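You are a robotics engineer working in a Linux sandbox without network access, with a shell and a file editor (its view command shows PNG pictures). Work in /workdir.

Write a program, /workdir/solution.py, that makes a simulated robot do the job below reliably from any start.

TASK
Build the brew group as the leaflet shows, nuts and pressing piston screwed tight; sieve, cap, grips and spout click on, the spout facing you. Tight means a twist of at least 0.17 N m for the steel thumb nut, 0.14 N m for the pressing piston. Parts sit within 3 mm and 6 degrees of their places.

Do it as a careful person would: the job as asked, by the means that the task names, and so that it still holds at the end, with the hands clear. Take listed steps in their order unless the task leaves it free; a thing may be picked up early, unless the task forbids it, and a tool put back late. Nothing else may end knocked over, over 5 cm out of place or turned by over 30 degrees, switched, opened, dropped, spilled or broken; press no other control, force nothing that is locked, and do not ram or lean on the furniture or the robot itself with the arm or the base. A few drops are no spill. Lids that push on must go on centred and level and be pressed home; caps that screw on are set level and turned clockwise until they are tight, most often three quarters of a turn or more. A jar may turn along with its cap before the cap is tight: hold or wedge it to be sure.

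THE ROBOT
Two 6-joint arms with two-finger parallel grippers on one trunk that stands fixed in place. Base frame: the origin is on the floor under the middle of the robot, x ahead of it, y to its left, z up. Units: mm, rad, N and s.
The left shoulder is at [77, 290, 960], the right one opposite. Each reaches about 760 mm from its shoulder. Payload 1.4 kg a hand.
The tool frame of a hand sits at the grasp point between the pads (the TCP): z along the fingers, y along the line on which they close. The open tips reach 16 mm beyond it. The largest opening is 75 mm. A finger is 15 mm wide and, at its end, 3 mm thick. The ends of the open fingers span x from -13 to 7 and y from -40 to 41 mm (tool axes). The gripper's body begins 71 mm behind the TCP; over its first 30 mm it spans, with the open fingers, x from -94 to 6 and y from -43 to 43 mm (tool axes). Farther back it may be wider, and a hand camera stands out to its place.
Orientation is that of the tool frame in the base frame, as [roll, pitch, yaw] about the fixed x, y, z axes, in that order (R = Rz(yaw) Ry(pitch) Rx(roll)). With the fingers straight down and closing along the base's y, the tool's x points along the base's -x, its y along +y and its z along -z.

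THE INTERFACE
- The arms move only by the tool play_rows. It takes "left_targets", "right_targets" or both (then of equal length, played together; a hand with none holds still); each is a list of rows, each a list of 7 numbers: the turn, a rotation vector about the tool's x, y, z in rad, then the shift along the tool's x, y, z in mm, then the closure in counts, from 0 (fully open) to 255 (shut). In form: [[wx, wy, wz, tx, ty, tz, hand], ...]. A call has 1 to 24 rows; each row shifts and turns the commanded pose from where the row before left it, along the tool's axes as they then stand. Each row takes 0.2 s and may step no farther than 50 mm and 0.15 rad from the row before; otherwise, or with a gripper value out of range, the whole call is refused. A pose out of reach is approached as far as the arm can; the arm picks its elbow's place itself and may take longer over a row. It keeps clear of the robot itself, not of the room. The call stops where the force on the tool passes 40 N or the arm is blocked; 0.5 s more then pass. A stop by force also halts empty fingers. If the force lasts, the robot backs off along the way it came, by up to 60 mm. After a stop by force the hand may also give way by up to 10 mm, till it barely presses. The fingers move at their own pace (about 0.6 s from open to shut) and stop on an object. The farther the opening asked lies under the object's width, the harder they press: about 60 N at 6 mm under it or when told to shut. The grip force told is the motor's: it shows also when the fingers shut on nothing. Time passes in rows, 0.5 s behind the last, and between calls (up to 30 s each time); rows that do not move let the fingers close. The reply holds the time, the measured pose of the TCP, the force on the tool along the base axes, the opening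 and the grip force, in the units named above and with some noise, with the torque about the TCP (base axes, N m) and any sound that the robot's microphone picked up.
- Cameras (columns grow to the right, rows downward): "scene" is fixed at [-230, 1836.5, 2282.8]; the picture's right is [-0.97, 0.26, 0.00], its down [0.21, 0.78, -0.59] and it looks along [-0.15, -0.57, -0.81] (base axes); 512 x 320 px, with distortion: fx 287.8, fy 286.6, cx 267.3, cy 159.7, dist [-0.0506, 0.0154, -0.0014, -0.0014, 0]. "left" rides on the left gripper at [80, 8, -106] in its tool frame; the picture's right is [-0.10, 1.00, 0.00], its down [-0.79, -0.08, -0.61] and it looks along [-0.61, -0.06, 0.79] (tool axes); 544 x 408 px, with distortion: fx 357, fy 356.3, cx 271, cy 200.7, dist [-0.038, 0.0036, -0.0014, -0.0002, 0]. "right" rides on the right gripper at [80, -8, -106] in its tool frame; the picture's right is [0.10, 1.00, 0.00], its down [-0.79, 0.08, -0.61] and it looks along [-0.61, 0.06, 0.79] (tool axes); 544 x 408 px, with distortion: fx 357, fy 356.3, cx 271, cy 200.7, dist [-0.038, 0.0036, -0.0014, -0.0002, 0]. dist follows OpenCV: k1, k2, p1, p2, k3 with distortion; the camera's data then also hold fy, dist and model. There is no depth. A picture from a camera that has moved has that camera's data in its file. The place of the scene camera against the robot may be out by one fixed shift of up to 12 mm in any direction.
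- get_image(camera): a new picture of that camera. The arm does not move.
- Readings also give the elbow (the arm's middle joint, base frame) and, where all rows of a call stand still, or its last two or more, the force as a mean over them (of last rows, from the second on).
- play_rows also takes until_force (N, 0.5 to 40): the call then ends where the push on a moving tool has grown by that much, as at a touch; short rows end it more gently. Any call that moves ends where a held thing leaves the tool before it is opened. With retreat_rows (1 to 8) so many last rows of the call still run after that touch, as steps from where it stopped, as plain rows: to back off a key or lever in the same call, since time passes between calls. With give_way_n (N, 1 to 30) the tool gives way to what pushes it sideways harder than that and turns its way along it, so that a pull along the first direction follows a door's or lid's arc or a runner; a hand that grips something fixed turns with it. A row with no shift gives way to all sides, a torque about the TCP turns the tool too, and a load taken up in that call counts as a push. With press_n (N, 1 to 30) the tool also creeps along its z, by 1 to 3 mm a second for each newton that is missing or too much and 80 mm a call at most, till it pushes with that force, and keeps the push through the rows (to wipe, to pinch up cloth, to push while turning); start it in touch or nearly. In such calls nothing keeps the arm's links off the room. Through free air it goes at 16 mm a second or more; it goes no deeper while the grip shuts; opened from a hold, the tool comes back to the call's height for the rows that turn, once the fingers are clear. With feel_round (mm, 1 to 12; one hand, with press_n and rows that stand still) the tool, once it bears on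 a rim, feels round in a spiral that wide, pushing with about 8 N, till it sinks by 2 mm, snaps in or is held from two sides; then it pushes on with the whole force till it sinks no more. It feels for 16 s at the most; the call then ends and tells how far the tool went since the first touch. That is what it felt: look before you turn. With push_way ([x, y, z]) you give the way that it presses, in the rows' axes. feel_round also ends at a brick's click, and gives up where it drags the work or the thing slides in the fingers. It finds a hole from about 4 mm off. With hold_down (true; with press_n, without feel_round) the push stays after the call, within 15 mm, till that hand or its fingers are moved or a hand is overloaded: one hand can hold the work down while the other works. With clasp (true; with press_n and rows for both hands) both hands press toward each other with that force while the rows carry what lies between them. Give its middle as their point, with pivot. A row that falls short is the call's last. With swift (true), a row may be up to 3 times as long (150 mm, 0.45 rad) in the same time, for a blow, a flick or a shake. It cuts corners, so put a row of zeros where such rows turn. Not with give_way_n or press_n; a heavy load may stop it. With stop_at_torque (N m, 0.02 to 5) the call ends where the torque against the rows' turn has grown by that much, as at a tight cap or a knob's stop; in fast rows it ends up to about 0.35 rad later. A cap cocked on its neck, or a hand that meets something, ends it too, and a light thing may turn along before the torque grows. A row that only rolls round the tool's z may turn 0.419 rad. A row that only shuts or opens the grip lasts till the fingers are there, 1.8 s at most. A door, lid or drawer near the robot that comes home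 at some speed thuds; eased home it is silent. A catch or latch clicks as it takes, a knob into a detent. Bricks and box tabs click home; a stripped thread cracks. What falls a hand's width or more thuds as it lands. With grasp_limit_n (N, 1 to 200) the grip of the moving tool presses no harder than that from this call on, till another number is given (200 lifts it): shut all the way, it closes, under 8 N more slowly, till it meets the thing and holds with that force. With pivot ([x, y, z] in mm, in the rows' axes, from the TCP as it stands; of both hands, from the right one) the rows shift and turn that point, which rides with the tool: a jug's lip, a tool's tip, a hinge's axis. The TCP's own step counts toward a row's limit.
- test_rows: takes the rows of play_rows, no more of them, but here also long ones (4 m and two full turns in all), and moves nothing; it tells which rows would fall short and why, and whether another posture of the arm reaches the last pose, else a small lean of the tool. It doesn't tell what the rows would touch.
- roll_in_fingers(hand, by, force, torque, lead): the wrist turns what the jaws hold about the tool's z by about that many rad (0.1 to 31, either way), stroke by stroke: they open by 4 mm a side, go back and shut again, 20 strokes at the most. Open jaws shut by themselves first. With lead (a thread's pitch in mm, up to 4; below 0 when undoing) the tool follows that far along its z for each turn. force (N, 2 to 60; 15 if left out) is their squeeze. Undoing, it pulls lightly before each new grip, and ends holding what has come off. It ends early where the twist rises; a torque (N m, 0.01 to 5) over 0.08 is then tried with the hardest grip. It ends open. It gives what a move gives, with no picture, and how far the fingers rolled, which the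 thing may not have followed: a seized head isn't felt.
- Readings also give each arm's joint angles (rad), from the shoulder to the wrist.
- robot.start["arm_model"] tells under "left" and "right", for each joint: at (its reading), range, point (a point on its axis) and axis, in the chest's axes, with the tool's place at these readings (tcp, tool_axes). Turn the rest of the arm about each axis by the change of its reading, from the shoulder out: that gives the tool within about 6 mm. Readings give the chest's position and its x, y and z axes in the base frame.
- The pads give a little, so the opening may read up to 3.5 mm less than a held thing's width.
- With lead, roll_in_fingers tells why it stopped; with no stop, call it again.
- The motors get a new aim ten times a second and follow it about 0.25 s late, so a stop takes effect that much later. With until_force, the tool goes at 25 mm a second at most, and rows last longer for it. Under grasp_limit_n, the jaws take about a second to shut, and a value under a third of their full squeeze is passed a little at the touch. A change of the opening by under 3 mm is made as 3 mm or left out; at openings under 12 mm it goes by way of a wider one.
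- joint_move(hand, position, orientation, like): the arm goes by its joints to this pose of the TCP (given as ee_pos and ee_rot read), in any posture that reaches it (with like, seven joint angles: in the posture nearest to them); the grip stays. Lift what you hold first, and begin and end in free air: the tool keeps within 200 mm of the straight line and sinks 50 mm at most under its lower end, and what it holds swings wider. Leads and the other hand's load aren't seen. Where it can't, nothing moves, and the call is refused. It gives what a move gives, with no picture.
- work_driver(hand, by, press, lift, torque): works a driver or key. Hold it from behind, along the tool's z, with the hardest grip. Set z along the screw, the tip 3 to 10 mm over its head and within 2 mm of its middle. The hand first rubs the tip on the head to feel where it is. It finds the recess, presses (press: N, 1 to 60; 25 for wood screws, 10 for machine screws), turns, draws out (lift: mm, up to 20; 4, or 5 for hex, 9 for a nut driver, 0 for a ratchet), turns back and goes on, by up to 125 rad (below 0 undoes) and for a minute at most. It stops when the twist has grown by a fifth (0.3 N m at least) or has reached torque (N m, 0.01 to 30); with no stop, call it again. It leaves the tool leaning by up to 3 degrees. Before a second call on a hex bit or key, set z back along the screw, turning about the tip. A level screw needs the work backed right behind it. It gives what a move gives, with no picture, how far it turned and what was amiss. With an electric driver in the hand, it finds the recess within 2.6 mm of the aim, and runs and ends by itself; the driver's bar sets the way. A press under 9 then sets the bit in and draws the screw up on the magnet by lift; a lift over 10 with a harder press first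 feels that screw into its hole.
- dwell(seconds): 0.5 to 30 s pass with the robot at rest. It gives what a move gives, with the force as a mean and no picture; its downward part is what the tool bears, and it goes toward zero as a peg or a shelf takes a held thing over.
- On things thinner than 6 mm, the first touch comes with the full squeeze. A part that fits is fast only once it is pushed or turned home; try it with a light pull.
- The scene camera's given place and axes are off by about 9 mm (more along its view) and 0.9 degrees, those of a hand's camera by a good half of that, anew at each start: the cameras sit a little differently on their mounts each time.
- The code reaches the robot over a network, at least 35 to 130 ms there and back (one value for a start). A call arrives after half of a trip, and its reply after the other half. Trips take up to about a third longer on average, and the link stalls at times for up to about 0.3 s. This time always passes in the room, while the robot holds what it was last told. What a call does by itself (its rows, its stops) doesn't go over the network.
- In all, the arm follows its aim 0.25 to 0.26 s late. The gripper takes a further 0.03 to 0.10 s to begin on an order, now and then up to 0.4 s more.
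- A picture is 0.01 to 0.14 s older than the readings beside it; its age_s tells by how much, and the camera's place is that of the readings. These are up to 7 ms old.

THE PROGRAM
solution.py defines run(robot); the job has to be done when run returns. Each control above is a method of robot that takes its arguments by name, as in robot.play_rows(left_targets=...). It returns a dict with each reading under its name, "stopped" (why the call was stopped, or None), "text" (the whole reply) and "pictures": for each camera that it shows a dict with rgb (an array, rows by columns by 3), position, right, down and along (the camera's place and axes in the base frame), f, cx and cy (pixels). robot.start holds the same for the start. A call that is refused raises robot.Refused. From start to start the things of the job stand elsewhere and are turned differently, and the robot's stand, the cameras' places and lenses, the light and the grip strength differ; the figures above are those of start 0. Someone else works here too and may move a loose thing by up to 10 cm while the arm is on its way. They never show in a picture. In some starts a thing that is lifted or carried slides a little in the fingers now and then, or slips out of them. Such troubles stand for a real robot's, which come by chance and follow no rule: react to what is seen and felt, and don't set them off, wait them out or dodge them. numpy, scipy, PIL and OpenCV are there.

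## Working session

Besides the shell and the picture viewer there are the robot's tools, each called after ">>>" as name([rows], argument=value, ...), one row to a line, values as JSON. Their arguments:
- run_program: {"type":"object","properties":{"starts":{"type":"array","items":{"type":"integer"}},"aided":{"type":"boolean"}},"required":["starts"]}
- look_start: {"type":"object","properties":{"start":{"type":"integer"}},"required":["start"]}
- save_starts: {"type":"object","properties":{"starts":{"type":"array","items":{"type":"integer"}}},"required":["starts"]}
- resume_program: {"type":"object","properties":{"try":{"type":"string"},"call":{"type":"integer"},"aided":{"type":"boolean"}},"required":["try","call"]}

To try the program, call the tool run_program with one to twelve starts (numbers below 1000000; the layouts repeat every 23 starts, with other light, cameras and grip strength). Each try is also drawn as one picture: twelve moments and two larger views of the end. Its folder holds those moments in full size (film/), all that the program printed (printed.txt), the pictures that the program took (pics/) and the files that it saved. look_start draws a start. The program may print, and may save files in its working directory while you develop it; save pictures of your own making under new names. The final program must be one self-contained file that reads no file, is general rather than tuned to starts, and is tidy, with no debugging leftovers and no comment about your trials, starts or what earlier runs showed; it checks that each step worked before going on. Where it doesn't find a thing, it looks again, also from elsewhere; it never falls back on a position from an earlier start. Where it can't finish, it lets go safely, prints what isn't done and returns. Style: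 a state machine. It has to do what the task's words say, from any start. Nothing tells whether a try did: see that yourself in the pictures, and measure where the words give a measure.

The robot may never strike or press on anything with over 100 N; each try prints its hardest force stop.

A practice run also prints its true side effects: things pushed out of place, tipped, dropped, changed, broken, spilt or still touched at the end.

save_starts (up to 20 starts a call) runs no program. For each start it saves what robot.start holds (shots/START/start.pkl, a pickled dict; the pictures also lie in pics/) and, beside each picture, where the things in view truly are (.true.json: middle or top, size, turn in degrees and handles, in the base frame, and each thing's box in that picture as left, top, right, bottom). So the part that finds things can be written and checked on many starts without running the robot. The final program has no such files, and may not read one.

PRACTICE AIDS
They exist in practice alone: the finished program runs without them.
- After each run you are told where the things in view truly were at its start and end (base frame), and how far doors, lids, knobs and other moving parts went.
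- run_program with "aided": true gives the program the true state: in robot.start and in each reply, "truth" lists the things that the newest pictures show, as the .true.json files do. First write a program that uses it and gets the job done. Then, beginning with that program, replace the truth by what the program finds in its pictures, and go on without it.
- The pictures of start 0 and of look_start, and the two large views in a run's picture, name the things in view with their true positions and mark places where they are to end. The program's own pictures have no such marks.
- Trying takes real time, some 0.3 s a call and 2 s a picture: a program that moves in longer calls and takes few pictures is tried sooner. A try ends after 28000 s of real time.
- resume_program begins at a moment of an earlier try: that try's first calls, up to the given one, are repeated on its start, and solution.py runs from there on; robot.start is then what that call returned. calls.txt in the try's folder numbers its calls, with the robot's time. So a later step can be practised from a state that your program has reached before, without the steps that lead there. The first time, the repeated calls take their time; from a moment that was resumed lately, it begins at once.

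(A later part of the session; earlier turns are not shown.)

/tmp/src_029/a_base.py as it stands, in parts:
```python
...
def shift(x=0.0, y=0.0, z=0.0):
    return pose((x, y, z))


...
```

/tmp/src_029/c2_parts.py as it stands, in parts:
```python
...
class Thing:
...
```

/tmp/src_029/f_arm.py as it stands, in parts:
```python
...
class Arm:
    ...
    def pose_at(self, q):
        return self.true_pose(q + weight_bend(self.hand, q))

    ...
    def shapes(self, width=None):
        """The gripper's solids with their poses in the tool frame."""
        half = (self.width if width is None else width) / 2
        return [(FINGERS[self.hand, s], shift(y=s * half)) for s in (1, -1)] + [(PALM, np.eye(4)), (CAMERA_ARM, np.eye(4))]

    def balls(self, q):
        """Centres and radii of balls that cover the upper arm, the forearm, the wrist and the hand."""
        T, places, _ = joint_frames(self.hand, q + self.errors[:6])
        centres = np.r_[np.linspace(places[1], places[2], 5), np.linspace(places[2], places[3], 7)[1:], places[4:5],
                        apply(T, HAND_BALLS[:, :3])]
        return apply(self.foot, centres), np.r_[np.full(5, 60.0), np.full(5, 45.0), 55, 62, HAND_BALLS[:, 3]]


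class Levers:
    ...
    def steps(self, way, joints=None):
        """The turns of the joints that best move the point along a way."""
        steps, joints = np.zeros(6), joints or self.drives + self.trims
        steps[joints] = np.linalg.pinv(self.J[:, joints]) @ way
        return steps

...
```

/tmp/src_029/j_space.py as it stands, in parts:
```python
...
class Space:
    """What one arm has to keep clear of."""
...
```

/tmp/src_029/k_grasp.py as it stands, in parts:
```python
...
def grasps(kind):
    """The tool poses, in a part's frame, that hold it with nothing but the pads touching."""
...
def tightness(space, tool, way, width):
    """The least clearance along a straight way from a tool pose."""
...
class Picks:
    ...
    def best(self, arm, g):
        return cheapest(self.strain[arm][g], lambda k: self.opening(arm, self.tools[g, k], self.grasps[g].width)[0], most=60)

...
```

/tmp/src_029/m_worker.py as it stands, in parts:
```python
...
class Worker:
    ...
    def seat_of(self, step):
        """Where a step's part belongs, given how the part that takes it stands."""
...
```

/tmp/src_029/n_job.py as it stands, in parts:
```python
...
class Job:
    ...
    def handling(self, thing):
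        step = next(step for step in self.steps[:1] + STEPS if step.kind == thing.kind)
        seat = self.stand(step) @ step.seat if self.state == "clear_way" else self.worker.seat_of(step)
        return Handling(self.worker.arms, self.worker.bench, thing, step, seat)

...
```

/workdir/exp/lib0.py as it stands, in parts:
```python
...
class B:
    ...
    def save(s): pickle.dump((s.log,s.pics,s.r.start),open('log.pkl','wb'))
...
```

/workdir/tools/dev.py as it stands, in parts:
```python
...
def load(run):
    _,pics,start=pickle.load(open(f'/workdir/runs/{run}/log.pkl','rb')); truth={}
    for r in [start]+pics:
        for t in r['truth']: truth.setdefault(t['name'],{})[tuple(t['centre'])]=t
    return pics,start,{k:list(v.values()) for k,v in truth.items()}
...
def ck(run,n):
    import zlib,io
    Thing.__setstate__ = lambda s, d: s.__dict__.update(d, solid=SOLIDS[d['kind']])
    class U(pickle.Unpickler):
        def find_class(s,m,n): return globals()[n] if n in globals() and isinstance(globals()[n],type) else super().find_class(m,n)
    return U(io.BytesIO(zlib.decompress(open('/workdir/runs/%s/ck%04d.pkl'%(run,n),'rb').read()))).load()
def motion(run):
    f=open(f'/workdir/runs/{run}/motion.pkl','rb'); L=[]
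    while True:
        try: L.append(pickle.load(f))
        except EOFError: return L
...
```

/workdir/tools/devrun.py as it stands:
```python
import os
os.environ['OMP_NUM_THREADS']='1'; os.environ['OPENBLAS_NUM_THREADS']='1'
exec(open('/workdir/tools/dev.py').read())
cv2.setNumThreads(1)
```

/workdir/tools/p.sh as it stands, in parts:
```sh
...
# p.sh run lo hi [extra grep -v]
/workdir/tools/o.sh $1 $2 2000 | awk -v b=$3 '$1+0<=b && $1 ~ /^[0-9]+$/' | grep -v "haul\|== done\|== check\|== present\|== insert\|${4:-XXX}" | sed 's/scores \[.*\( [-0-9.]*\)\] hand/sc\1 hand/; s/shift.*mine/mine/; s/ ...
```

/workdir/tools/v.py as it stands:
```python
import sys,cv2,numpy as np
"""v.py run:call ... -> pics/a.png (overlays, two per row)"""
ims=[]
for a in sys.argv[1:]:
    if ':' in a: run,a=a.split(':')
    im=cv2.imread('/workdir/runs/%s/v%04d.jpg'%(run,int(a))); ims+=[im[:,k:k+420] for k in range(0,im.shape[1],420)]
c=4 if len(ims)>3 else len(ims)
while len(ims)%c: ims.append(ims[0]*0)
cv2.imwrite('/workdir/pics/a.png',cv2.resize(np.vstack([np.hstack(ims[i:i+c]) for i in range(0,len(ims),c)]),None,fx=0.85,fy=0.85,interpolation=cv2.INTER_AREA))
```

View /workdir/pics/a.png

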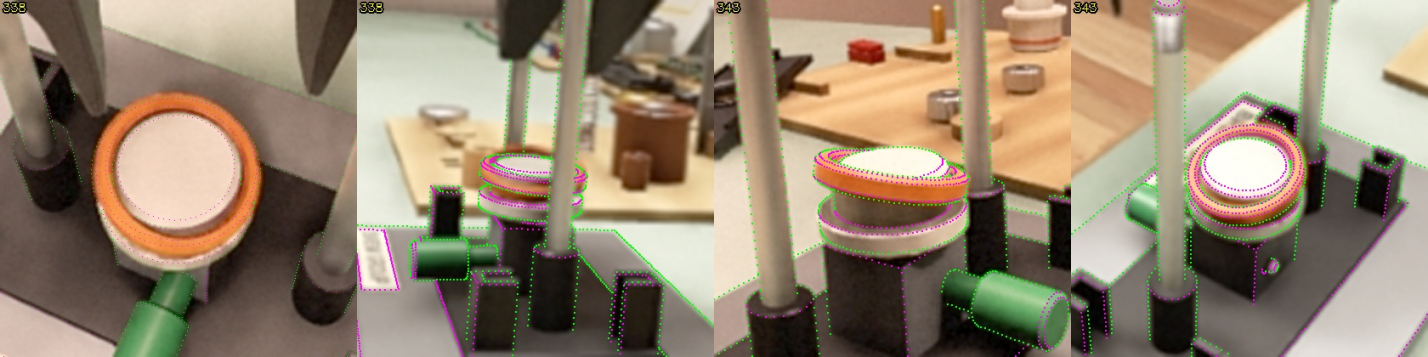

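```bash
cd /workdir; for f in runs/02[3-8]_start*/out.txt; do a=$(awk '/== insert piston ring/{f=1} /misfit piston ring/{if(f){print; exit}} f' $f | grep "peck\|stir\|misfit" | sed 's/^ *[0-9]* *//; s/misfit piston ring.*tilt/TILT/; s/ z .*//; s/\(\[[^,]*,[^,]*,[^,]*\),[^]]*\]/\1]/' | tr '\n' ' '); [ -n "$a" ] && echo "${f:5:12} $a" | cut -c1-230; done; awk '$1>=358 && $1<=400' runs/029_start39/out.txt | grep -v "settle\|over" | cut -c1-160
```

```text
028_start10/ peck [0.3, -0.5, -1.4] TILT 14 
028_start12/ peck [0.12, -0.36, -0.54] peck [0.19, -0.73, -0.1] peck [0.51, -0.39, -0.12] stir [-2.4, -1.3, -2.5] TILT 0 
028_start14/ peck [0.2, -0.2, -1.4] TILT 0 
028_start17/ peck [0.9, 0.4, -2.7] TILT 15 
028_start18/ peck [0.6, 0.4, -0.9] peck [0.0, 0.2, -1.4] TILT 18 
028_start6/o peck [0.5, -0.4, -1.9] TILT 0 
 358   peck [-0.9, 2.1, 2.3, 1.2, 0.9, 0.5]
 359   stir [-1.6, 3.6, 1.6, 1.1, 0.9, 0.8]
 367   peck [-2.2, 3.0, 2.2, 0.4, 1.2, 0.8]
 375   peck [-2.3, 2.9, 1.3, -0.1, 1.1, 0.9]
 380   peck [-0.7, 0.3, -0.6, -1.0, 0.8, 0.7]
 381   stir [0.5, -0.1, -1.7, -1.3, 0.5, 0.7]
 382   push 11.0 1.5 [0.3, 0.7, 0.9, -1.0, 0.6, 0.7]
 383   push 22 0 [0.4, 1.1, 0.7, -0.7, 0.7, 0.7]
 385   push 30.8 2 [1.1, 0.1, 0.3, -0.5, 0.8, 0.5]
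 385 == release sieve cpu 111 wall 1704 pics 70 t 843 rss 379
 387 == check sieve cpu 111 wall 1712 pics 70 t 846 rss 379
 389   misfit sieve 0.57 [0.4, 0.3, 0.7, 2.0, -1.9, 0.0] mine [0.1, 0.1, 59.1] true [-0.0, 0.0, 61.0] tilt 0 z [797.0, 804.0]
 389 == regrip sieve cpu 112 wall 1717 pics 72 t 846 rss 379
 392   shut 37.0 37.8 0.51 [-0.12, 0.35, 0.41, -0.02, 0.08, 0.21]
 392 == insert sieve cpu 112 wall 1728 pics 72 t 852 rss 379
 393   push 11.0 1.5 [0.4, 1.0, 1.1, 2.1, -2.4, 0.2]
 394   push 22 0 [0.3, 1.5, 1.2, 2.6, -2.2, 0.2]
 395    ! left 866.0 None ['heard: snap']
 396    ! left 867.0 None ['heard: pop']
 396   push 30.8 2 [1.8, 0.4, 1.1, 2.9, -2.4, -0.1]
 396 == release sieve cpu 112 wall 1775 pics 72 t 867 rss 379
 398 == check sieve cpu 113 wall 1782 pics 72 t 870 rss 379
 400   misfit sieve 0.62 [0.6, 0.5, 1.4, 0.0, -0.5, -0.0] mine [0.4, 0.7, 59.7] true [0.0, 1.0, 61.0] tilt 0 z [797.0, 804.0]
 400 == done sieve cpu 113 wall 1787 pics 74 t 870 rss 379
 400 == choose cylinder cpu 114 wall 1787 pics 74 t 870 rss 379
 400 == fetch cylinder cpu 114 wall 1787 pics 74 t 870 rss 379
```

```bash
cd /workdir; grep -h "heard" runs/02[5-9]*/out.txt | sed 's/.*heard/heard/; s/,.*//' | sort | uniq -c; grep -B6 -A3 "pop" runs/02[5-9]*/out.txt | grep -v "settle\|start39" | cut -c1-170 | head -40; awk '$1>=400' runs/029_start34/out.txt | grep "plan" | cut -c1-150; grep -h -A1 "== fetch sieve" runs/029_start{32,36,39,42}/out.txt | grep plan; grep "found base" runs/029_start34/out.txt | tail -1; echo; grep -v "settle\|haul" runs/029_start30/out.txt | awk '$1>=69' | grep -v "found [^e]" | cut -c1-150 | head -70
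```

```text
      1 heard: pop']
      4 heard: snap'
     22 heard: snap']
      1 heard: thud
      1 heard: thud']
 400   plan bench 12.2 left pick0 put10 w38+20 [512. 188. 743.]
 415   plan bench 12.2 left pick0 put10 w38+20 [512. 188. 743.]
 432   plan bench 12.2 left pick0 put10 w38+20 [512. 188. 743.]
 447   plan bench 12.2 left pick0 put10 w38+20 [512. 188. 743.]
 464   plan bench 12.2 left pick0 put10 w38+20 [512. 188. 743.]
 481   plan bench 12.2 left pick0 put10 w38+20 [512. 188. 743.]
 498   plan bench 12.2 left pick0 put10 w38+20 [512. 188. 743.]
 513   plan bench 12.2 left pick0 put10 w38+20 [512. 188. 743.]
 328   plan seat 1.1 left pick10 put10 w38+20 [0. 0. 0.]
 379   plan seat 2.6 left pick30 put30 w38+20 [0. 0. 0.]
 321   plan seat 2.3 left pick30 put30 w38+20 [0. 0. 0.]
 399   plan seat 0.9 left pick10 put10 w38+20 [0. 0. 0.]
 311   found base 0.61 [383.0, 83.0, 810.0] yaw -90 lean 0 off [1.1, 2.1, -0.0] true yaw -90.0 tilt 0

  70   found ejector piston 0.05 [344.0, 269.0, 763.0] yaw 3 lean 0 off [211.2, -42.2, 749.5] true yaw -134.0 tilt 65
  73   found ejector piston 0.05 [336.0, 267.0, 763.0] yaw 3 lean 0 off [203.4, -43.8, 749.5] true yaw -134.0 tilt 65
  75   found ejector piston 0.06 [341.0, 273.0, 763.0] yaw 3 lean 0 off [208.2, -37.7, 749.5] true yaw -134.0 tilt 65
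  77   found ejector piston 0.05 [335.0, 277.0, 763.0] yaw 3 lean 0 off [202.1, -34.2, 749.5] true yaw -134.0 tilt 65
  80   found ejector piston 0.04 [339.0, 277.0, 763.0] yaw 3 lean 0 off [205.7, -34.3, 749.5] true yaw -134.0 tilt 65
  80 == choose ejector piston cpu 80 wall 501 pics 34 t 204 rss 328
  80 == clear_way ejector piston cpu 80 wall 501 pics 34 t 204 rss 328
  86   take grip left 0.78 [-0.21, -0.35, 0.04]
  92   shut 29.2 30 1.8 [-0.0, -0.5, 3.5, -0.3, 0.1, 0.2]
  97 == clear_way ejector piston cpu 82 wall 562 pics 37 t 243 rss 331
  97 == place_base ejector piston cpu 82 wall 562 pics 37 t 243 rss 331
 108 == place_base ejector piston cpu 84 wall 608 pics 38 t 272 rss 331
 117 == place_base ejector piston cpu 85 wall 645 pics 39 t 293 rss 331
 129 == place_base ejector piston cpu 86 wall 694 pics 40 t 320 rss 331
 139 == place_base ejector piston cpu 87 wall 729 pics 41 t 340 rss 331
 141 == choose ejector piston cpu 88 wall 734 pics 42 t 343 rss 331
 141 == search ejector piston cpu 88 wall 734 pics 42 t 343 rss 331
 177   found ejector piston 0.44 [390.0, 477.0, 769.0] yaw 35 lean 178 off [256.8, 165.6, 754.9] true yaw -134.0 tilt 65
 177 == choose ejector piston cpu 118 wall 873 pics 60 t 403 rss 332
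 177 == fetch ejector piston cpu 118 wall 873 pics 60 t 403 rss 332
 181   found ejector piston 0.33 [390.0, 477.0, 768.0] yaw -107 lean 176 off [257.0, 166.1, 754.3] true yaw -134.0 tilt 65
 184   found ejector piston 0.36 [390.0, 476.0, 769.0] yaw 123 lean 177 off [256.6, 165.4, 754.6] true yaw -134.0 tilt 65
 186   found ejector piston 0.35 [390.0, 477.0, 769.0] yaw -100 lean 175 off [257.2, 166.1, 754.6] true yaw -134.0 tilt 65
 188   found ejector piston 0.34 [390.0, 477.0, 768.0] yaw 116 lean 176 off [256.8, 166.4, 754.5] true yaw -134.0 tilt 65
 188   plan bench 5.2 left pick39 put50 w38+20 [ 366. -202.  767.]
 190   take ejector piston left 0.61 [-0.7, -1.3, -0.0]
 196   shut 36.6 37.6 0.62 [-1.1, 1.4, 1.5, 0.2, 0.0, 0.0]
 202 == fetch ejector piston cpu 175 wall 1113 pics 66 t 543 rss 332
 208   found ejector piston 0.16 [380.0, -184.0, 769.0] yaw 3 lean 1 off [246.9, -495.2, 754.8] true yaw -134.0 tilt 65
 211   found ejector piston 0.15 [383.0, -204.0, 762.0] yaw -135 lean 65 off [249.7, -515.2, 748.2] true yaw -134.0 tilt 65
 213   found ejector piston 0.16 [381.0, -210.0, 762.0] yaw -161 lean 65 off [247.8, -521.0, 748.2] true yaw -134.0 tilt 65
 215   found ejector piston 0.1 [383.0, -205.0, 767.0] yaw -63 lean 90 off [249.9, -516.4, 752.8] true yaw -134.0 tilt 65
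 218   found ejector piston 0.11 [381.0, -213.0, 762.0] yaw -48 lean 65 off [248.3, -523.7, 748.3] true yaw -134.0 tilt 65
 218 == search ejector piston cpu 235 wall 1280 pics 72 t 626 rss 332
 256   found ejector piston 0.26 [382.0, -205.0, 762.0] yaw -115 lean 65 off [248.8, -516.5, 748.2] true yaw -134.0 tilt 65
 256 == choose ejector piston cpu 256 wall 1421 pics 90 t 702 rss 331
 256 == search ejector piston cpu 256 wall 1421 pics 90 t 702 rss 331
 294   found ejector piston 0.19 [378.0, -211.0, 770.0] yaw 175 lean 180 off [245.3, -521.6, 756.5] true yaw -134.0 tilt 65
 294 == choose ejector piston cpu 279 wall 1564 pics 108 t 782 rss 332
 294 == search ejector piston cpu 279 wall 1564 pics 108 t 782 rss 332
```

```bash
cd /workdir; awk '$1<=69' runs/029_start30/out.txt | grep  "ejector\|!" | cut -c1-200; sed -n 40,70p runs/029_start30/calls.txt | cut -c1-110; ls runs/029_start30/film; ls runs/029_start30/pics | head -70 | grep png | tr '\n' ' '; python3 - <<'EOF'
import json,glob
for st in range(20):
    for f in glob.glob(f'/workdir/shots/{st}/pics/*scene*.true.json'):
        d=json.load(open(f)); d=d if isinstance(d,list) else d.get('things',d)
        print(st,[(t['centre'],t['tilt']) for t in d if t['name']=='ejector piston'],end='; ')
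EOF
```

```text
   0 == survey ejector piston cpu 1 wall 0 pics 0 t 0 rss 111
  42   found ejector piston 0.6 [339.0, 270.0, 763.0] yaw 3 lean 0 off [1.3, 1.8, 1.5] true yaw -123.0 tilt 0
  43    ! left 100.5 None ['heard: thud']
  45    ! left 103.6 None ['heard: thud, thud, thud']
  66   found ejector piston 0.29 [391.0, 476.0, 769.0] yaw 174 lean 173 off [257.6, 165.1, 755.2] true yaw -134.0 tilt 65
40 63.2 s play_rows
41 63.2 s get_image
42 67.7 s play_rows
43 100.5 s play_rows
44 100.6 s get_image
45 103.6 s play_rows
46 103.7 s get_image
47 108.1 s play_rows
48 108.2 s get_image
49 112.0 s play_rows
50 112.1 s get_image
51 117.7 s play_rows
52 118.7 s play_rows
53 118.8 s get_image
54 123.5 s play_rows
55 128.6 s play_rows
56 128.7 s get_image
57 132.8 s play_rows
58 132.9 s get_image
59 136.6 s play_rows
60 136.7 s get_image
61 142.0 s play_rows
62 142.1 s get_image
63 146.3 s play_rows
64 146.4 s get_image
65 151.9 s play_rows
66 155.3 s play_rows
67 175.1 s play_rows
68 175.2 s get_image
69 179.4 s play_rows
70 179.5 s get_image
00_0s.png
01_23s.png
02_49s.png
03_108s.png
04_146s.png
05_196s.png
06_233s.png
07_290s.png
08_365s.png
09_515s.png
10_644s.png
11_782s.png
000_left.png 000_right.png 000_scene.png 007_left.png 009_left.png 012_left.png 015_left.png 018_left.png 020_left.png 022_left.png 025_left.png 027_left.png 031_right.png 034_right.png 036_right.png 039_right.png 041_right.png 044_right.png 046_right.png 048_right.png 051_right.png 055_left.png 057_left.png 060_left.png 062_left.png 066_left.png 070_right.png 072_right.png 075_right.png 077_right.png 080_right.png 086_left.png 088_left.png 092_left.png 094_left.png 0 [([293.0, 207.0, 770.0], 0)]; 1 [([414.0, 240.0, 770.0], 0)]; 2 [([560.0, 503.0, 770.0], 0)]; 3 [([334.0, 336.0, 762.0], 0)]; 4 [([336.0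, 258.0, 770.0], 0)]; 5 [([357.0, 306.0, 770.0], 0)]; 6 [([371.0, 357.0, 770.0], 0)]; 7 [([338.0, 268.0, 762.0], 0)]; 8 [([369.0, 239.0, 770.0], 0)]; 9 [([325.0, 537.0, 754.0], 65)]; 10 [([391.0, 218.0, 770.0], 0)]; 11 [([442.0, 243.0, 770.0], 0)]; 12 [([349.0, 44.0, 762.0], 0)]; 13 [([386.0, 241.0, 770.0], 0)]; 14 [([475.0, 414.0, 770.0], 0)]; 15 [([392.0, 238.0, 770.0], 0)]; 16 [([366.0, 189.0, 770.0], 0)]; 17 [([371.0, 231.0, 762.0], 0)]; 18 [([295.0, 179.0, 762.0], 0)]; 19 [([397.0, 257.0, 770.0], 0)]; 
```

View /workdir/runs/029_start30/film.png

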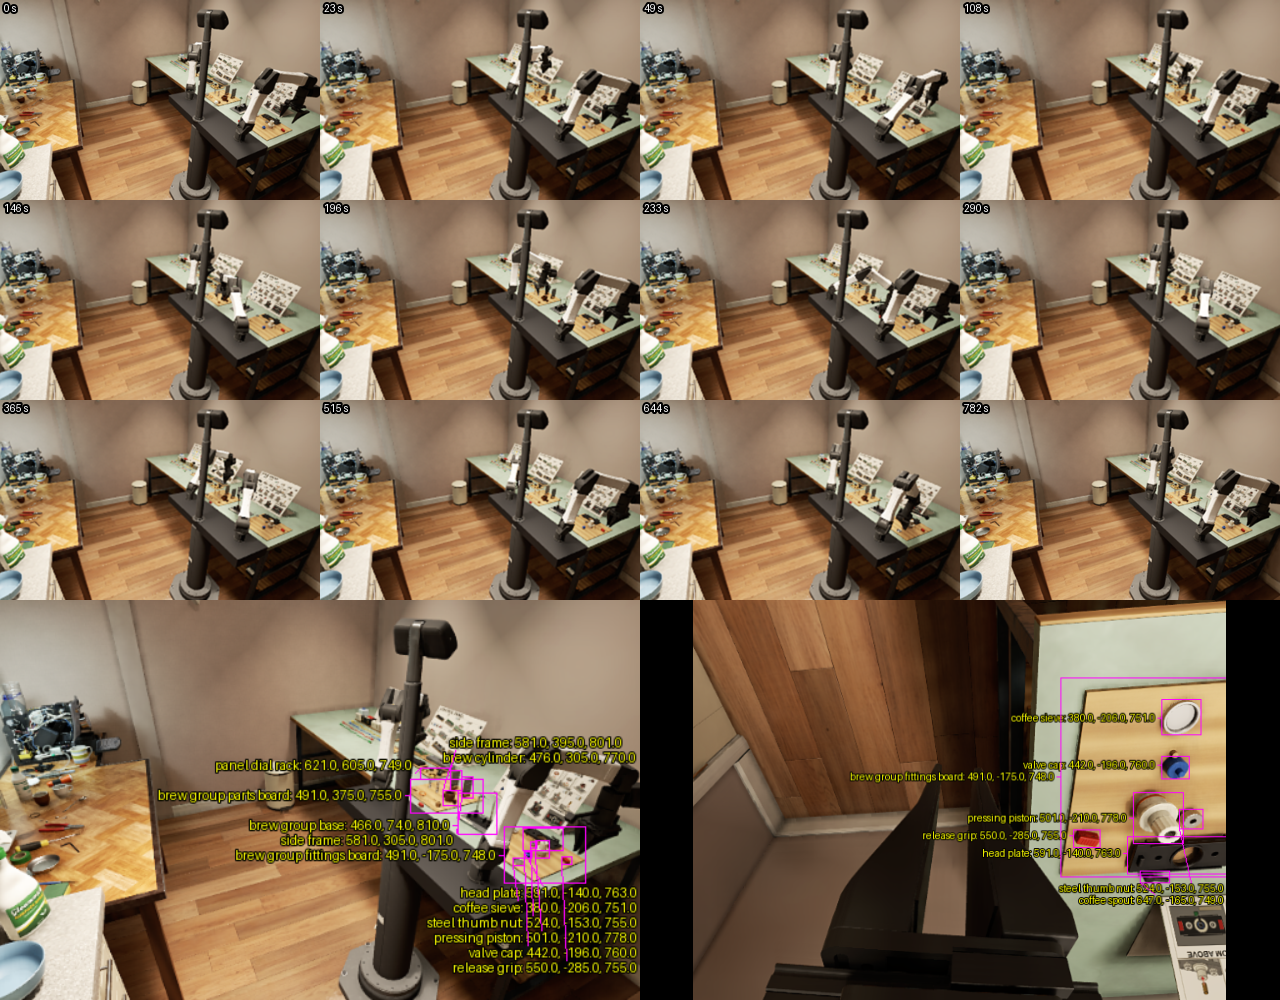

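```bash
cd /workdir; cat > /tmp/a.py <<'EOF'
exec(open('/workdir/tools/devrun.py').read())
run='029_start30'; j=ck(run,80); w=j.worker; a=w.body.arms['left']; print('edge',w.bench.near_edge)
th=Thing('ejector piston',shift(339,270,740)); 
M=motion(run)
for m in M:
    if m[0] in (43,45):
        a.width=75; sp=Space(a,w.bench); sp.points=th.cloud; sp.tree=cKDTree(sp.points); AMPLE=150
        for q in [m[2],*m[4],m[5]]:
            T=a.pose_at(q); c,r=a.balls(q)
            print(m[0],T[:3,3].round(),[round(float(sp.gap(s,T@p,sp.points))) for s,p in a.shapes(75)],(sp.tree.query(c[5:12])[0]-r[5:12]).min().round())
import PIL.Image as I
ims=[I.open(f'runs/{run}/pics/{n}.png') for n in ('022_left','055_left','057_left')]; o=I.new('RGB',(544*3,408)); [o.paste(i,(544*k,0)) for k,i in enumerate(ims)]; o.save('pics/a.png')
EOF
python3 /tmp/a.py; for r in 028_start10 028_start12; do awk '$1<=90' runs/$r/out.txt | grep "found ejector" | cut -c1-130; done
```

```text
edge 284.0
43 [288. 449. 990.] [150, 150, 150, 150] 349.0
43 [285. 448. 993.] [150, 150, 150, 150] 351.0
43 [312. 430. 958.] [150, 150, 150, 150] 311.0
43 [332. 410. 934.] [151, 134, 150, 150] 281.0
43 [349. 386. 908.] [128, 109, 150, 150] 251.0
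43 [361. 360. 883.] [103, 83, 150, 150] 220.0
43 [370. 333. 856.] [78, 56, 146, 150] 190.0
43 [374. 310. 835.] [57, 35, 125, 149] 166.0
43 [374. 304. 830.] [51, 30, 119, 143] 161.0
43 [374. 304. 830.] [51, 30, 119, 143] 161.0
43 [378. 304. 838.] [50, 37, 126, 150] 169.0
45 [378. 304. 838.] [50, 37, 126, 150] 169.0
45 [379. 328. 836.] [71, 36, 126, 150] 173.0
45 [378. 349. 829.] [91, 34, 123, 147] 175.0
45 [376. 371. 823.] [110, 44, 122, 146] 179.0
45 [373. 392. 818.] [112, 65, 123, 147] 186.0
45 [370. 414. 813.] [123, 85, 126, 150] 195.0
45 [366. 435. 809.] [137, 104, 130, 150] 206.0
45 [361. 455. 807.] [150, 115, 135, 150] 219.0
45 [354. 476. 805.] [150, 121, 141, 150] 231.0
45 [349. 492. 806.] [150, 126, 146, 150] 242.0
45 [347. 496. 806.] [150, 127, 148, 150] 245.0
45 [347. 496. 806.] [150, 127, 148, 150] 245.0
45 [345. 495. 799.] [150, 125, 145, 150] 242.0
  42   found ejector piston 0.61 [393.0, 220.0, 771.0] yaw 2 lean 2 off [2.0, 1.8, 1.4] true yaw -112.0 tilt 0
  66   found ejector piston 0.6 [393.0, 219.0, 771.0] yaw -1 lean 1 off [1.6, 0.7, 1.0] true yaw -112.0 tilt 0
  42   found ejector piston 0.49 [350.0, 45.0, 762.0] yaw -8 lean 0 off [1.1, 0.6, 0.5] true yaw -129.0 tilt 0
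  71   found ejector piston 0.56 [349.0, 45.0, 763.0] yaw 0 lean 0 off [0.5, 0.7, 0.5] true yaw -129.0 tilt 0
  75   found ejector piston 0.64 [348.0, 45.0, 762.0] yaw 5 lean 0 off [-0.7, 1.4, 0.5] true yaw -129.0 tilt 0
```

View /workdir/pics/a.png

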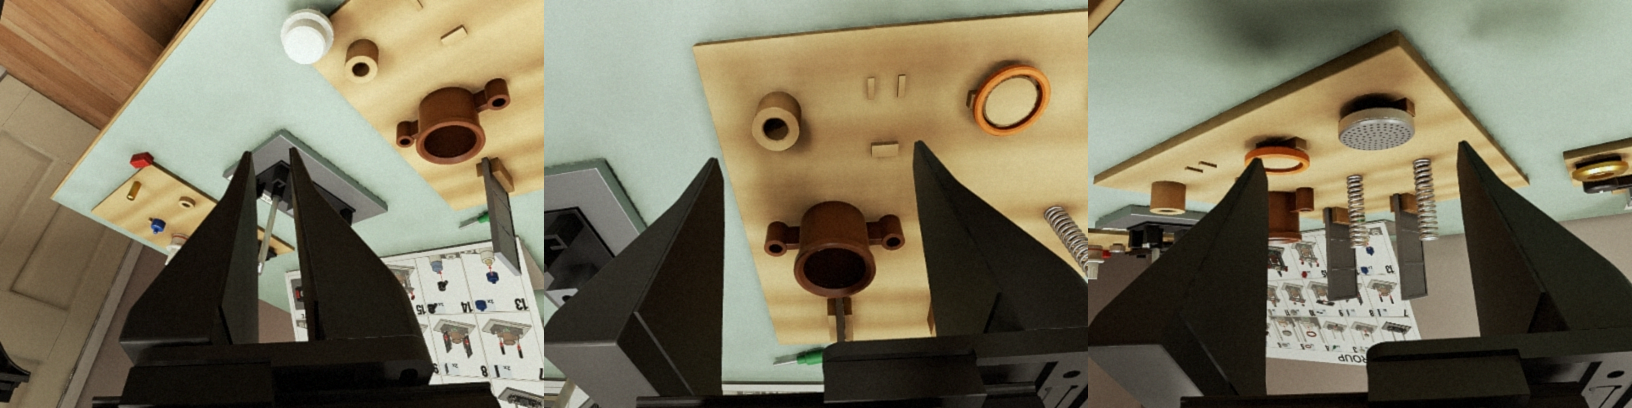

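```bash
cd /workdir; cat > /tmp/a.py <<'EOF'
exec(open('/workdir/tools/devrun.py').read())
run='029_start34'; j=ck(run,400); w=j.worker; print(j.state,j.steps[0].kind,w.base.T[:3,3],w.bench.near_edge)
th=[t for t in w.loose if t.kind=='sieve'][0]; j.state='fetch'
def show():
    h=j.handling(th)
    for a,g in h.pairs:
        s=h.place_strain[a][g]
        if np.isfinite(s).any():
            gaps=[min(tightness(h.spaces[a],h.places[g,k],h.way_in,h.grasps[g].width+sp) for sp in (0,7)) if np.isfinite(s[k]) else -99 for k in range(24)]
            k=int(np.argmax(gaps)); T=h.places[g,k]
            if gaps[k]>-1: print(a.hand,g,k,round(gaps[k],1),T[:3,2].round(2),T[:3,1].round(2),s[k].round(1),'pick',h.picks.best(a,g)[0])
show(); print('ring level')
r=[t for t in w.built if t.kind=='piston ring'][0]; r.T=w.seat_of(w.built[r]); show()
EOF
python3 /tmp/a.py; awk '$1>=926 && $1<=1005' runs/029_start32/out.txt | grep -v "settle\|over" | sed 's/scores \[.*\( [-0-9.]*\)\] hand/sc\1 hand/; s/shift.*mine/mine/' | cut -c1-170
```

```text
fetch sieve [382.98  81.33 740.4 ] 336.0
left 12 13 -0.9 [ 0.84  0.22 -0.5 ] [-0.25  0.97  0.  ] 2.1 pick inf
left 13 12 -1.0 [ 0.77 -0.   -0.64] [0.01 1.   0.  ] 1.4 pick 0.8423365149376032
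left 16 5 -0.5 [-0.09 -0.33 -0.94] [ 0.96 -0.27 -0.  ] 0.3 pick 0.13585454485667792
left 17 17 -0.5 [ 0.04  0.17 -0.98] [-0.96  0.27  0.  ] 0.6 pick 0.08724575749662504
left 20 12 -1.0 [-0.34  0.01 -0.94] [0.01 1.   0.  ] 0.4 pick 0.10308037437334687
left 22 5 -0.5 [ 0.17  0.62 -0.76] [ 0.96 -0.27 -0.  ] 1.2 pick 0.41545711444378153
left 23 1 -0.2 [ 0.74  0.19 -0.64] [ 0.25 -0.97 -0.  ] 2.2 pick inf
left 24 17 -0.6 [-0.23 -0.83 -0.5 ] [-0.96  0.27  0.  ] 2.2 pick inf
left 48 5 -0.6 [-0.23 -0.83 -0.5 ] [ 0.96 -0.27 -0.  ] 2.2 pick inf
left 49 12 -0.5 [ 0.77 -0.   -0.64] [0.01 1.   0.  ] 1.4 pick 1.145994051501166
left 52 5 -0.6 [-0.09 -0.33 -0.94] [ 0.96 -0.27 -0.  ] 0.3 pick 0.6330406811943287
left 53 17 -0.6 [ 0.04  0.17 -0.98] [-0.96  0.27  0.  ] 0.6 pick 0.5698409607450213
left 56 12 -0.5 [-0.34  0.01 -0.94] [0.01 1.   0.  ] 0.4 pick 0.6029722954631249
left 58 1 -0.5 [ 0.62  0.16 -0.77] [ 0.25 -0.97 -0.  ] 1.7 pick 0.9148751268880758
left 59 17 -0.6 [-0.2  -0.74 -0.64] [-0.96  0.27  0.  ] 1.6 pick inf
left 60 18 -0.6 [-0.01 -0.86 -0.5 ] [-1.    0.01  0.  ] 2.5 pick inf
right 12 13 -0.9 [ 0.84  0.22 -0.5 ] [-0.25  0.97  0.  ] 1.9 pick inf
right 13 12 -1.0 [ 0.77 -0.   -0.64] [0.01 1.   0.  ] 1.4 pick inf
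right 16 18 -0.5 [ 0.    0.34 -0.94] [-1.    0.01  0.  ] 0.2 pick inf
right 17 17 -0.5 [ 0.04  0.17 -0.98] [-0.96  0.27  0.  ] 0.1 pick inf
right 48 17 -0.6 [ 0.23  0.84 -0.5 ] [-0.96  0.27  0.  ] 1.8 pick inf
right 49 12 -0.5 [ 0.77 -0.   -0.64] [0.01 1.   0.  ] 1.4 pick inf
right 52 18 -0.6 [ 0.    0.34 -0.94] [-1.    0.01  0.  ] 0.2 pick inf
right 53 17 -0.6 [ 0.04  0.17 -0.98] [-0.96  0.27  0.  ] 0.1 pick inf
right 57 23 -0.9 [ 0.48 -0.13 -0.87] [-0.27 -0.96 -0.  ] 0.8 pick inf
right 58 23 -0.9 [ 0.62 -0.17 -0.77] [-0.27 -0.96 -0.  ] 1.1 pick inf
ring level
left 12 12 -0.4 [ 0.87 -0.   -0.5 ] [0.01 1.   0.  ] 2.0 pick inf
left 13 12 -0.5 [ 0.77 -0.   -0.64] [0.01 1.   0.  ] 1.4 pick 0.8423365149376032
left 16 5 0.4 [-0.09 -0.33 -0.94] [ 0.96 -0.27 -0.  ] 0.3 pick 0.13585454485667792
left 17 6 1.2 [-0.   -0.17 -0.99] [ 1.   -0.01 -0.  ] 0.1 pick 0.08724575749662504
left 20 12 0.3 [-0.34  0.01 -0.94] [0.01 1.   0.  ] 0.4 pick 0.10308037437334687
left 22 1 -0.4 [ 0.62  0.16 -0.77] [ 0.25 -0.97 -0.  ] 1.7 pick 0.41545711444378153
left 23 1 -0.2 [ 0.74  0.19 -0.64] [ 0.25 -0.97 -0.  ] 2.2 pick inf
left 24 17 -0.5 [-0.23 -0.83 -0.5 ] [-0.96  0.27  0.  ] 2.2 pick inf
left 48 7 0.3 [ 0.22 -0.84 -0.5 ] [ 0.97  0.25 -0.  ] 1.9 pick inf
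left 49 12 0.2 [ 0.77 -0.   -0.64] [0.01 1.   0.  ] 1.4 pick 1.145994051501166
left 52 6 1.6 [-0.   -0.34 -0.94] [ 1.   -0.01 -0.  ] 0.3 pick 0.6330406811943287
left 53 6 2.3 [-0.   -0.17 -0.99] [ 1.   -0.01 -0.  ] 0.1 pick 0.5698409607450213
left 56 12 1.4 [-0.34  0.01 -0.94] [0.01 1.   0.  ] 0.4 pick 0.6029722954631249
left 58 1 0.1 [ 0.62  0.16 -0.77] [ 0.25 -0.97 -0.  ] 1.7 pick 0.9148751268880758
left 59 17 -0.2 [-0.2  -0.74 -0.64] [-0.96  0.27  0.  ] 1.6 pick inf
left 60 18 -0.4 [-0.01 -0.86 -0.5 ] [-1.    0.01  0.  ] 2.5 pick inf
right 12 12 -0.4 [ 0.87 -0.   -0.5 ] [0.01 1.   0.  ] 2.0 pick inf
right 13 12 -0.5 [ 0.77 -0.   -0.64] [0.01 1.   0.  ] 1.4 pick inf
right 16 19 0.6 [-0.09  0.33 -0.94] [-0.97 -0.25  0.  ] 0.3 pick inf
right 17 18 1.2 [-0.    0.18 -0.98] [-1.    0.01  0.  ] 0.1 pick inf
right 21 23 -0.0 [ 0.48 -0.13 -0.87] [-0.27 -0.96 -0.  ] 0.8 pick inf
right 22 23 -0.2 [ 0.62 -0.17 -0.77] [-0.27 -0.96 -0.  ] 1.1 pick inf
right 48 13 0.1 [ 0.84  0.22 -0.5 ] [-0.25  0.97  0.  ] 1.9 pick inf
right 49 12 0.2 [ 0.77 -0.   -0.64] [0.01 1.   0.  ] 1.4 pick inf
right 52 18 1.6 [ 0.    0.34 -0.94] [-1.    0.01  0.  ] 0.2 pick inf
right 53 18 2.3 [-0.    0.18 -0.98] [-1.    0.01  0.  ] 0.1 pick inf
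right 57 23 0.7 [ 0.48 -0.13 -0.87] [-0.27 -0.96 -0.  ] 0.8 pick inf
right 58 23 0.1 [ 0.62 -0.17 -0.77] [-0.27 -0.96 -0.  ] 1.1 pick inf
 926   misfit cap 0.79 [-0.3, 0.38, 0.16, -0.27, -0.18, 0.04] mine [-0.8, -0.0, 176.9] true [-1.0, 0.0, 177.0] tilt 0 z [905.0, 929.0]
 926 == done cap cpu 196 wall 4373 pics 158 t 1968 rss 324
 926 == choose spout cpu 196 wall 4373 pics 158 t 1968 rss 324
 926 == fetch spout cpu 197 wall 4374 pics 158 t 1968 rss 324
 930   found spout 0.44 [419.0, 495.0, 747.0] yaw 98 lean 24 off [2.2, 3.5, 0.1] true yaw 99.0 tilt 23
 930   plan bench 1.4 left pick4 put20 w16+20 [456. 368. 748.]
 933   take spout left 0.64 [-0.8, -1.2, 0.8]
 940   shut 14.8 15.8 1.1 [0.4, -0.2, 3.4, 0.8, -0.3, -0.3]
 945 == fetch spout cpu 199 wall 4446 pics 161 t 2014 rss 324
 949   found spout 0.57 [463.0, 384.0, 755.0] yaw 177 lean 24 off [3.1, 1.5, 0.1] true yaw 173.0 tilt 23
 949   plan bench 1.2 left pick14 put10 w16+20 [468. 382. 748.]
 951   take spout left 0.64 [-0.18, -0.09, 0.62]
 955   shut 14.8 15.8 0.74 [-0.75, 0.21, -0.46, -0.14, -0.24, 0.04]
 960 == fetch spout cpu 203 wall 4498 pics 164 t 2045 rss 324
 964   found spout 0.67 [453.0, 377.0, 755.0] yaw -83 lean 24 off [2.5, 2.3, 0.1] true yaw -79.0 tilt 23
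 964   plan seat 1.0 left pick34 put10 w16+20 [0. 0. 0.]
 966   take spout left 0.58 [-0.14, -0.63, -0.02]
 969   shut 15.1 15.8 0.79 [0.29, -0.77, -0.01, 0.16, 0.33, -0.06]
 970 == present spout cpu 204 wall 4528 pics 167 t 2063 rss 324
 975   sc 0.61 hand [-0.0, -1.7, 2.1, -2.5, -0.2, -0.1] mine [-0.4, -11.2, 207.8] true [-1.0, -11.0, 208.0] tilt 3 z [937.0, 958.0]
 978   sc 0.59 hand [0.04, -0.11, 0.06, -0.15, -0.15, -0.04] mine [0.5, -10.9, 205.7] true [0.0, -11.0, 206.0] tilt 1 z [936.0, 955.0]
 978 == insert spout cpu 207 wall 4560 pics 171 t 2074 rss 324
 986   peck [0.2, 0.1, -1.2, -1.4, 0.4, 0.2]
 987   push 11.0 1.5 [-0.0, -0.6, -0.1, -2.1, 1.2, 0.2]
 988   push 22 0 [-0.1, -0.3, -0.6, -2.1, 1.2, 0.2]
 989   push 30.8 2 [1.1, -0.9, -0.2, -2.2, 1.4, 0.0]
 989 == release spout cpu 208 wall 4639 pics 171 t 2101 rss 324
 991 == check spout cpu 208 wall 4646 pics 171 t 2104 rss 324
 993   misfit spout 0.72 [-0.3, 0.4, 1.4, 4.8, -0.6, 1.0] mine [-0.8, -12.3, 189.9] true [-1.0, -13.0, 190.0] tilt 6 z [918.0, 942.0]
 993 == regrip spout cpu 210 wall 4651 pics 173 t 2104 rss 324
 999   shut 14.5 15.8 0.33 [0.8, -0.1, 2.6, -0.4, -0.0, -0.0]
 999 == insert spout cpu 210 wall 4668 pics 173 t 2116 rss 324
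1000   push 11.0 1.5 [-0.1, -0.7, 0.8, 4.4, -0.7, 0.9]
1001    ! left 2124.3 None ['heard: snap']
1001   push 22 0 [-0.4, -0.7, -0.5, 4.2, -0.5, 0.9]
1001 == release spout cpu 210 wall 4708 pics 173 t 2124 rss 324
1003 == check spout cpu 210 wall 4716 pics 173 t 2127 rss 324
1005   misfit spout 0.56 [-0.6, -0.7, -0.3, -3.9, 1.8, 0.5] mine [-0.8, -12.0, 190.0] true [-5.0, -12.0, 189.0] tilt 0 z [920.0, 939.0]
1005 == done spout cpu 212 wall 4720 pics 175 t 2127 rss 324
1005 == choose grip cpu 212 wall 4720 pics 175 t 2127 rss 324
1005 == fetch grip cpu 212 wall 4721 pics 175 t 2127 rss 324
```

```bash
cd /workdir; python3 tools/v.py 029_start32:993 1005; cat src/i_find.py | sed -n 1,135p
```

```text
# ---------------------------------------------------------------- finding things

LYING_FLAT, LYING_ANYHOW = sigmas((5, 5, 0.1), (0.1, 0.1, 12)), sigmas((5, 5, 2), (8, 8, 12))
FOUND = 0.42  # the likeness from which a match counts
NEARBY = np.array([(x, y, 0) for x in range(-8, 9) for y in range(-8, 9) if np.hypot(x, y) < 8.5])
JOLTS = RANDOM.uniform(-6, 6, (400, 3))
IN_HOLDER, TUMBLED = sigmas((2, 2, 0.1), 1), sigmas(5, 14)


def painted(kind, points):
    """Which points of a part bear its telling colour."""
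    return points[:, 2] > (31 if kind == "locking pin" else -1)


@functools.cache
def probes(kind, count=48):
    """Points spread evenly over a part's coloured faces."""
    cloud = SOLIDS[kind].cloud[painted(kind, SOLIDS[kind].cloud)]
    chosen, gaps = [], np.linalg.norm(cloud - cloud.mean(0), axis=1) + 1000
    for _ in range(count):
        chosen.append(cloud[gaps.argmax()])
        gaps = np.minimum(gaps, np.linalg.norm(cloud - chosen[-1], axis=1))
    return np.array(chosen)


def colour_bits(kind):
    return sum(1 << list(COLOURS).index(name) for name in PAINT[kind])


def lean_of(kind, T):
    lean = angle_between(T[:3, 2], Z)
    return min(lean, np.pi - lean) if kind in EITHER_WAY_UP else lean


def likeness(kind, shot, view, item):
    """How well a picture bears out a fitted part (0 to 1), and the number of edge points that tell."""
    edges = view.edges(item, 200)
    if len(edges[0]) < 10:
        return 0.0, 0
    _, pixels, normals = view.traced(item, edges)
    miss, clear = shot.picture.nearest_edges(pixels, normals, 2)
    on_edge = np.average(clear * np.exp(-(miss / 1.2) ** 2), weights=np.where(edges[3], 1, 0.4))
    rim = edges[3] & painted(kind, edges[0])
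    if kind == "thumb nut":  # its flank mirrors what lies round it
        rim &= (edges[0] - item.solid.middle) @ chained(item.links)[2, :3] > 2.5
    eye = apply(inv(chained(item.links)), chained(view.camera)[:3, 3])
    beside = edges[0] + 1.5 * edges[2]
    rim[rim] = ~item.solid.hides((2 * beside - eye)[rim], eye)
    inside, outside = shot.colours_at([pixels - 2 * normals, pixels + 2.5 * normals], PAINT[kind])
    return (on_edge + ((inside - outside) * rim).sum() / (rim.sum() + 3)) / 2, len(pixels)


def mean_likeness(kind, item, shots, views):
    """The likeness of a part at the build, where bright metal mirrors too much for its colour to tell."""
    scores, counts = np.transpose([view.support(item, False) if "light" in PAINT[kind] else likeness(kind, shot, view, item)
                                   for shot, view in zip(shots, views)])
    return scores @ counts / (counts.sum() + 3)


def best_move(item, views, moves):
    """Of some small moves of an item, the one that lays it best on the edges of the pictures; and its score."""
    middle, scores, count = apply(chained(item.links), item.solid.middle), np.zeros(len(moves)), 10
    for view in views:
        edges = view.edges(item, 90)
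        if len(edges[0]) > 5:
            _, pixels, normals = view.traced(item, edges)
            places = view.picture.project(apply(inv(chained(view.camera)), middle + np.r_[moves, [0 * Z]]))
            field = view.picture.sample((places[:-1] - places[-1])[:, None] + pixels, view.picture.field(1.2))
            scores, count = scores + field.reshape(len(moves), -1) @ doubled(normals).ravel(), count + len(pixels)
    return scores.max() / count, moves[scores.argmax()]


def fit_anew(kind, item, shots, views, spread):
    """Fits the second link of an item again from the best of many starts, all else held. Tells whether that was clearly better."""
    anchor, link, *rest = item.links
    trial = Shown(item.solid, [Link(anchor.T), link, *rest])
    alone = [View(view.picture, [Link(chained(view.camera))], [trial] + view.in_front_of(item)) for view in views]
    best, starts = (mean_likeness(kind, item, shots, views) + 0.04, None), []
    for twist in RANDOM.uniform(-2, 2, (8 if best[0] > 0.55 else 40, 6)) * spread * [0, 0, 0, 1, 1, 1]:
        trial.links[1] = Link(nudge(link.prior, twist * RANDOM.choice([0.3, 1])))
        score, move = best_move(trial, alone, (RANDOM.uniform(-2, 2, (500, 3)) * spread[:3]) @ (anchor.T @ link.prior)[:3, :3].T)
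        starts.append((score, pose(move @ anchor.T[:3, :3]) @ trial.links[1].T))
    for _, T in heapq.nlargest(2 + len(starts) // 10, starts, first):
        trial.links[1] = Link(T, 4 * inv(link.information))
        fit(alone, (5, 4, 3, 2, 1.5), 120)
        best = max(best, (mean_likeness(kind, trial, shots, alone), trial.links[1].T), key=first)
    if best[1] is not None:
        trace('  anew', kind, best[0], offset(link.T, best[1]) * [1, 1, 1, 57, 57, 57])
        link.T = link.prior = best[1]
    return best[1] is not None


def fit_thing(kind, T, shots, others, spread, reaches=(6, 5, 4, 3, 2, 1.5), riders=()):
    """Fits a part near a pose to some pictures, with the things that ride on it. Gives its likeness and pose."""
    middle, things = apply(T, SOLIDS[kind].middle), [Thing(kind, np.eye(4)), *riders]
    place = Link(pose(middle), spread)
    items = [Shown(thing.solid, [place, Link(pose(-middle) @ T @ thing.T)]) for thing in things]
    views = [shot.view(items + shot.screens(others, middle, SOLIDS[kind].radius), Link(shot.tool, sigmas(0.25, 0.02)))
             for shot in shots]
    fit(views, reaches, 160)
    scores, counts, distances = np.transpose([(*likeness(thing.kind, shot, view, item), np.linalg.norm(shot.camera[:3, 3] - middle))
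                                              for shot, view in zip(shots, views) for thing, item in zip(things, items)])
    counts *= (300 / distances) ** 2
    return scores @ counts / (counts.sum() + 10), chained(items[0].links)


def fit_by_colour(kind, T, shots):
    """Draws a large part from afar onto the outline of its colour."""
    item = Shown(SOLIDS[kind], [Link(pose(T[:3, 3]), LYING_FLAT), Link(pose(R=T[:3, :3]))])
    views = [shot.view([item]) for shot in shots]
    for shot, view in zip(shots, views):
        view.picture = ColourPicture(shot, PAINT[kind], {"table", "wood"} - {*PAINT[kind]})
    fit(views, (30, 30, 20, 20, 12, 12, 7), 160)
    return chained(item.links)


def label_contrast(T, shots):
    """How much print the pictures show where the base, in this pose, has its label."""
    points = apply(T, list(itertools.product(np.arange(-80, -12.0), (-55, -53, -51, -49), [10.4])))
    contrasts = []
    for shot in shots:
        seen = (shot.at(points, shot.free) > 0) & ~shot.view([Thing("base", T).shown()]).hidden(points)
        if seen.mean() > 0.4:
            grey = shot.at(points[seen], shot.picture.smooth).mean(1)
            contrasts.append(np.ptp(np.percentile(grey, (20, 80))) / grey.mean())
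    return np.median(contrasts) if contrasts else 0.1


def refit_base(T, shots, others, riders):
    """Likeness and pose of the base near a pose."""
    starts = [fit_by_colour("base", T, shots), *[T @ turn(Z, yaw * DEG) for yaw in (0, -9, 9)]]
    return max((fit_thing("base", T, shots, others, LYING_FLAT, (12, 9, 7, 5, 3, 2, 1.5), riders) for T in starts), key=first)


class Search:
```

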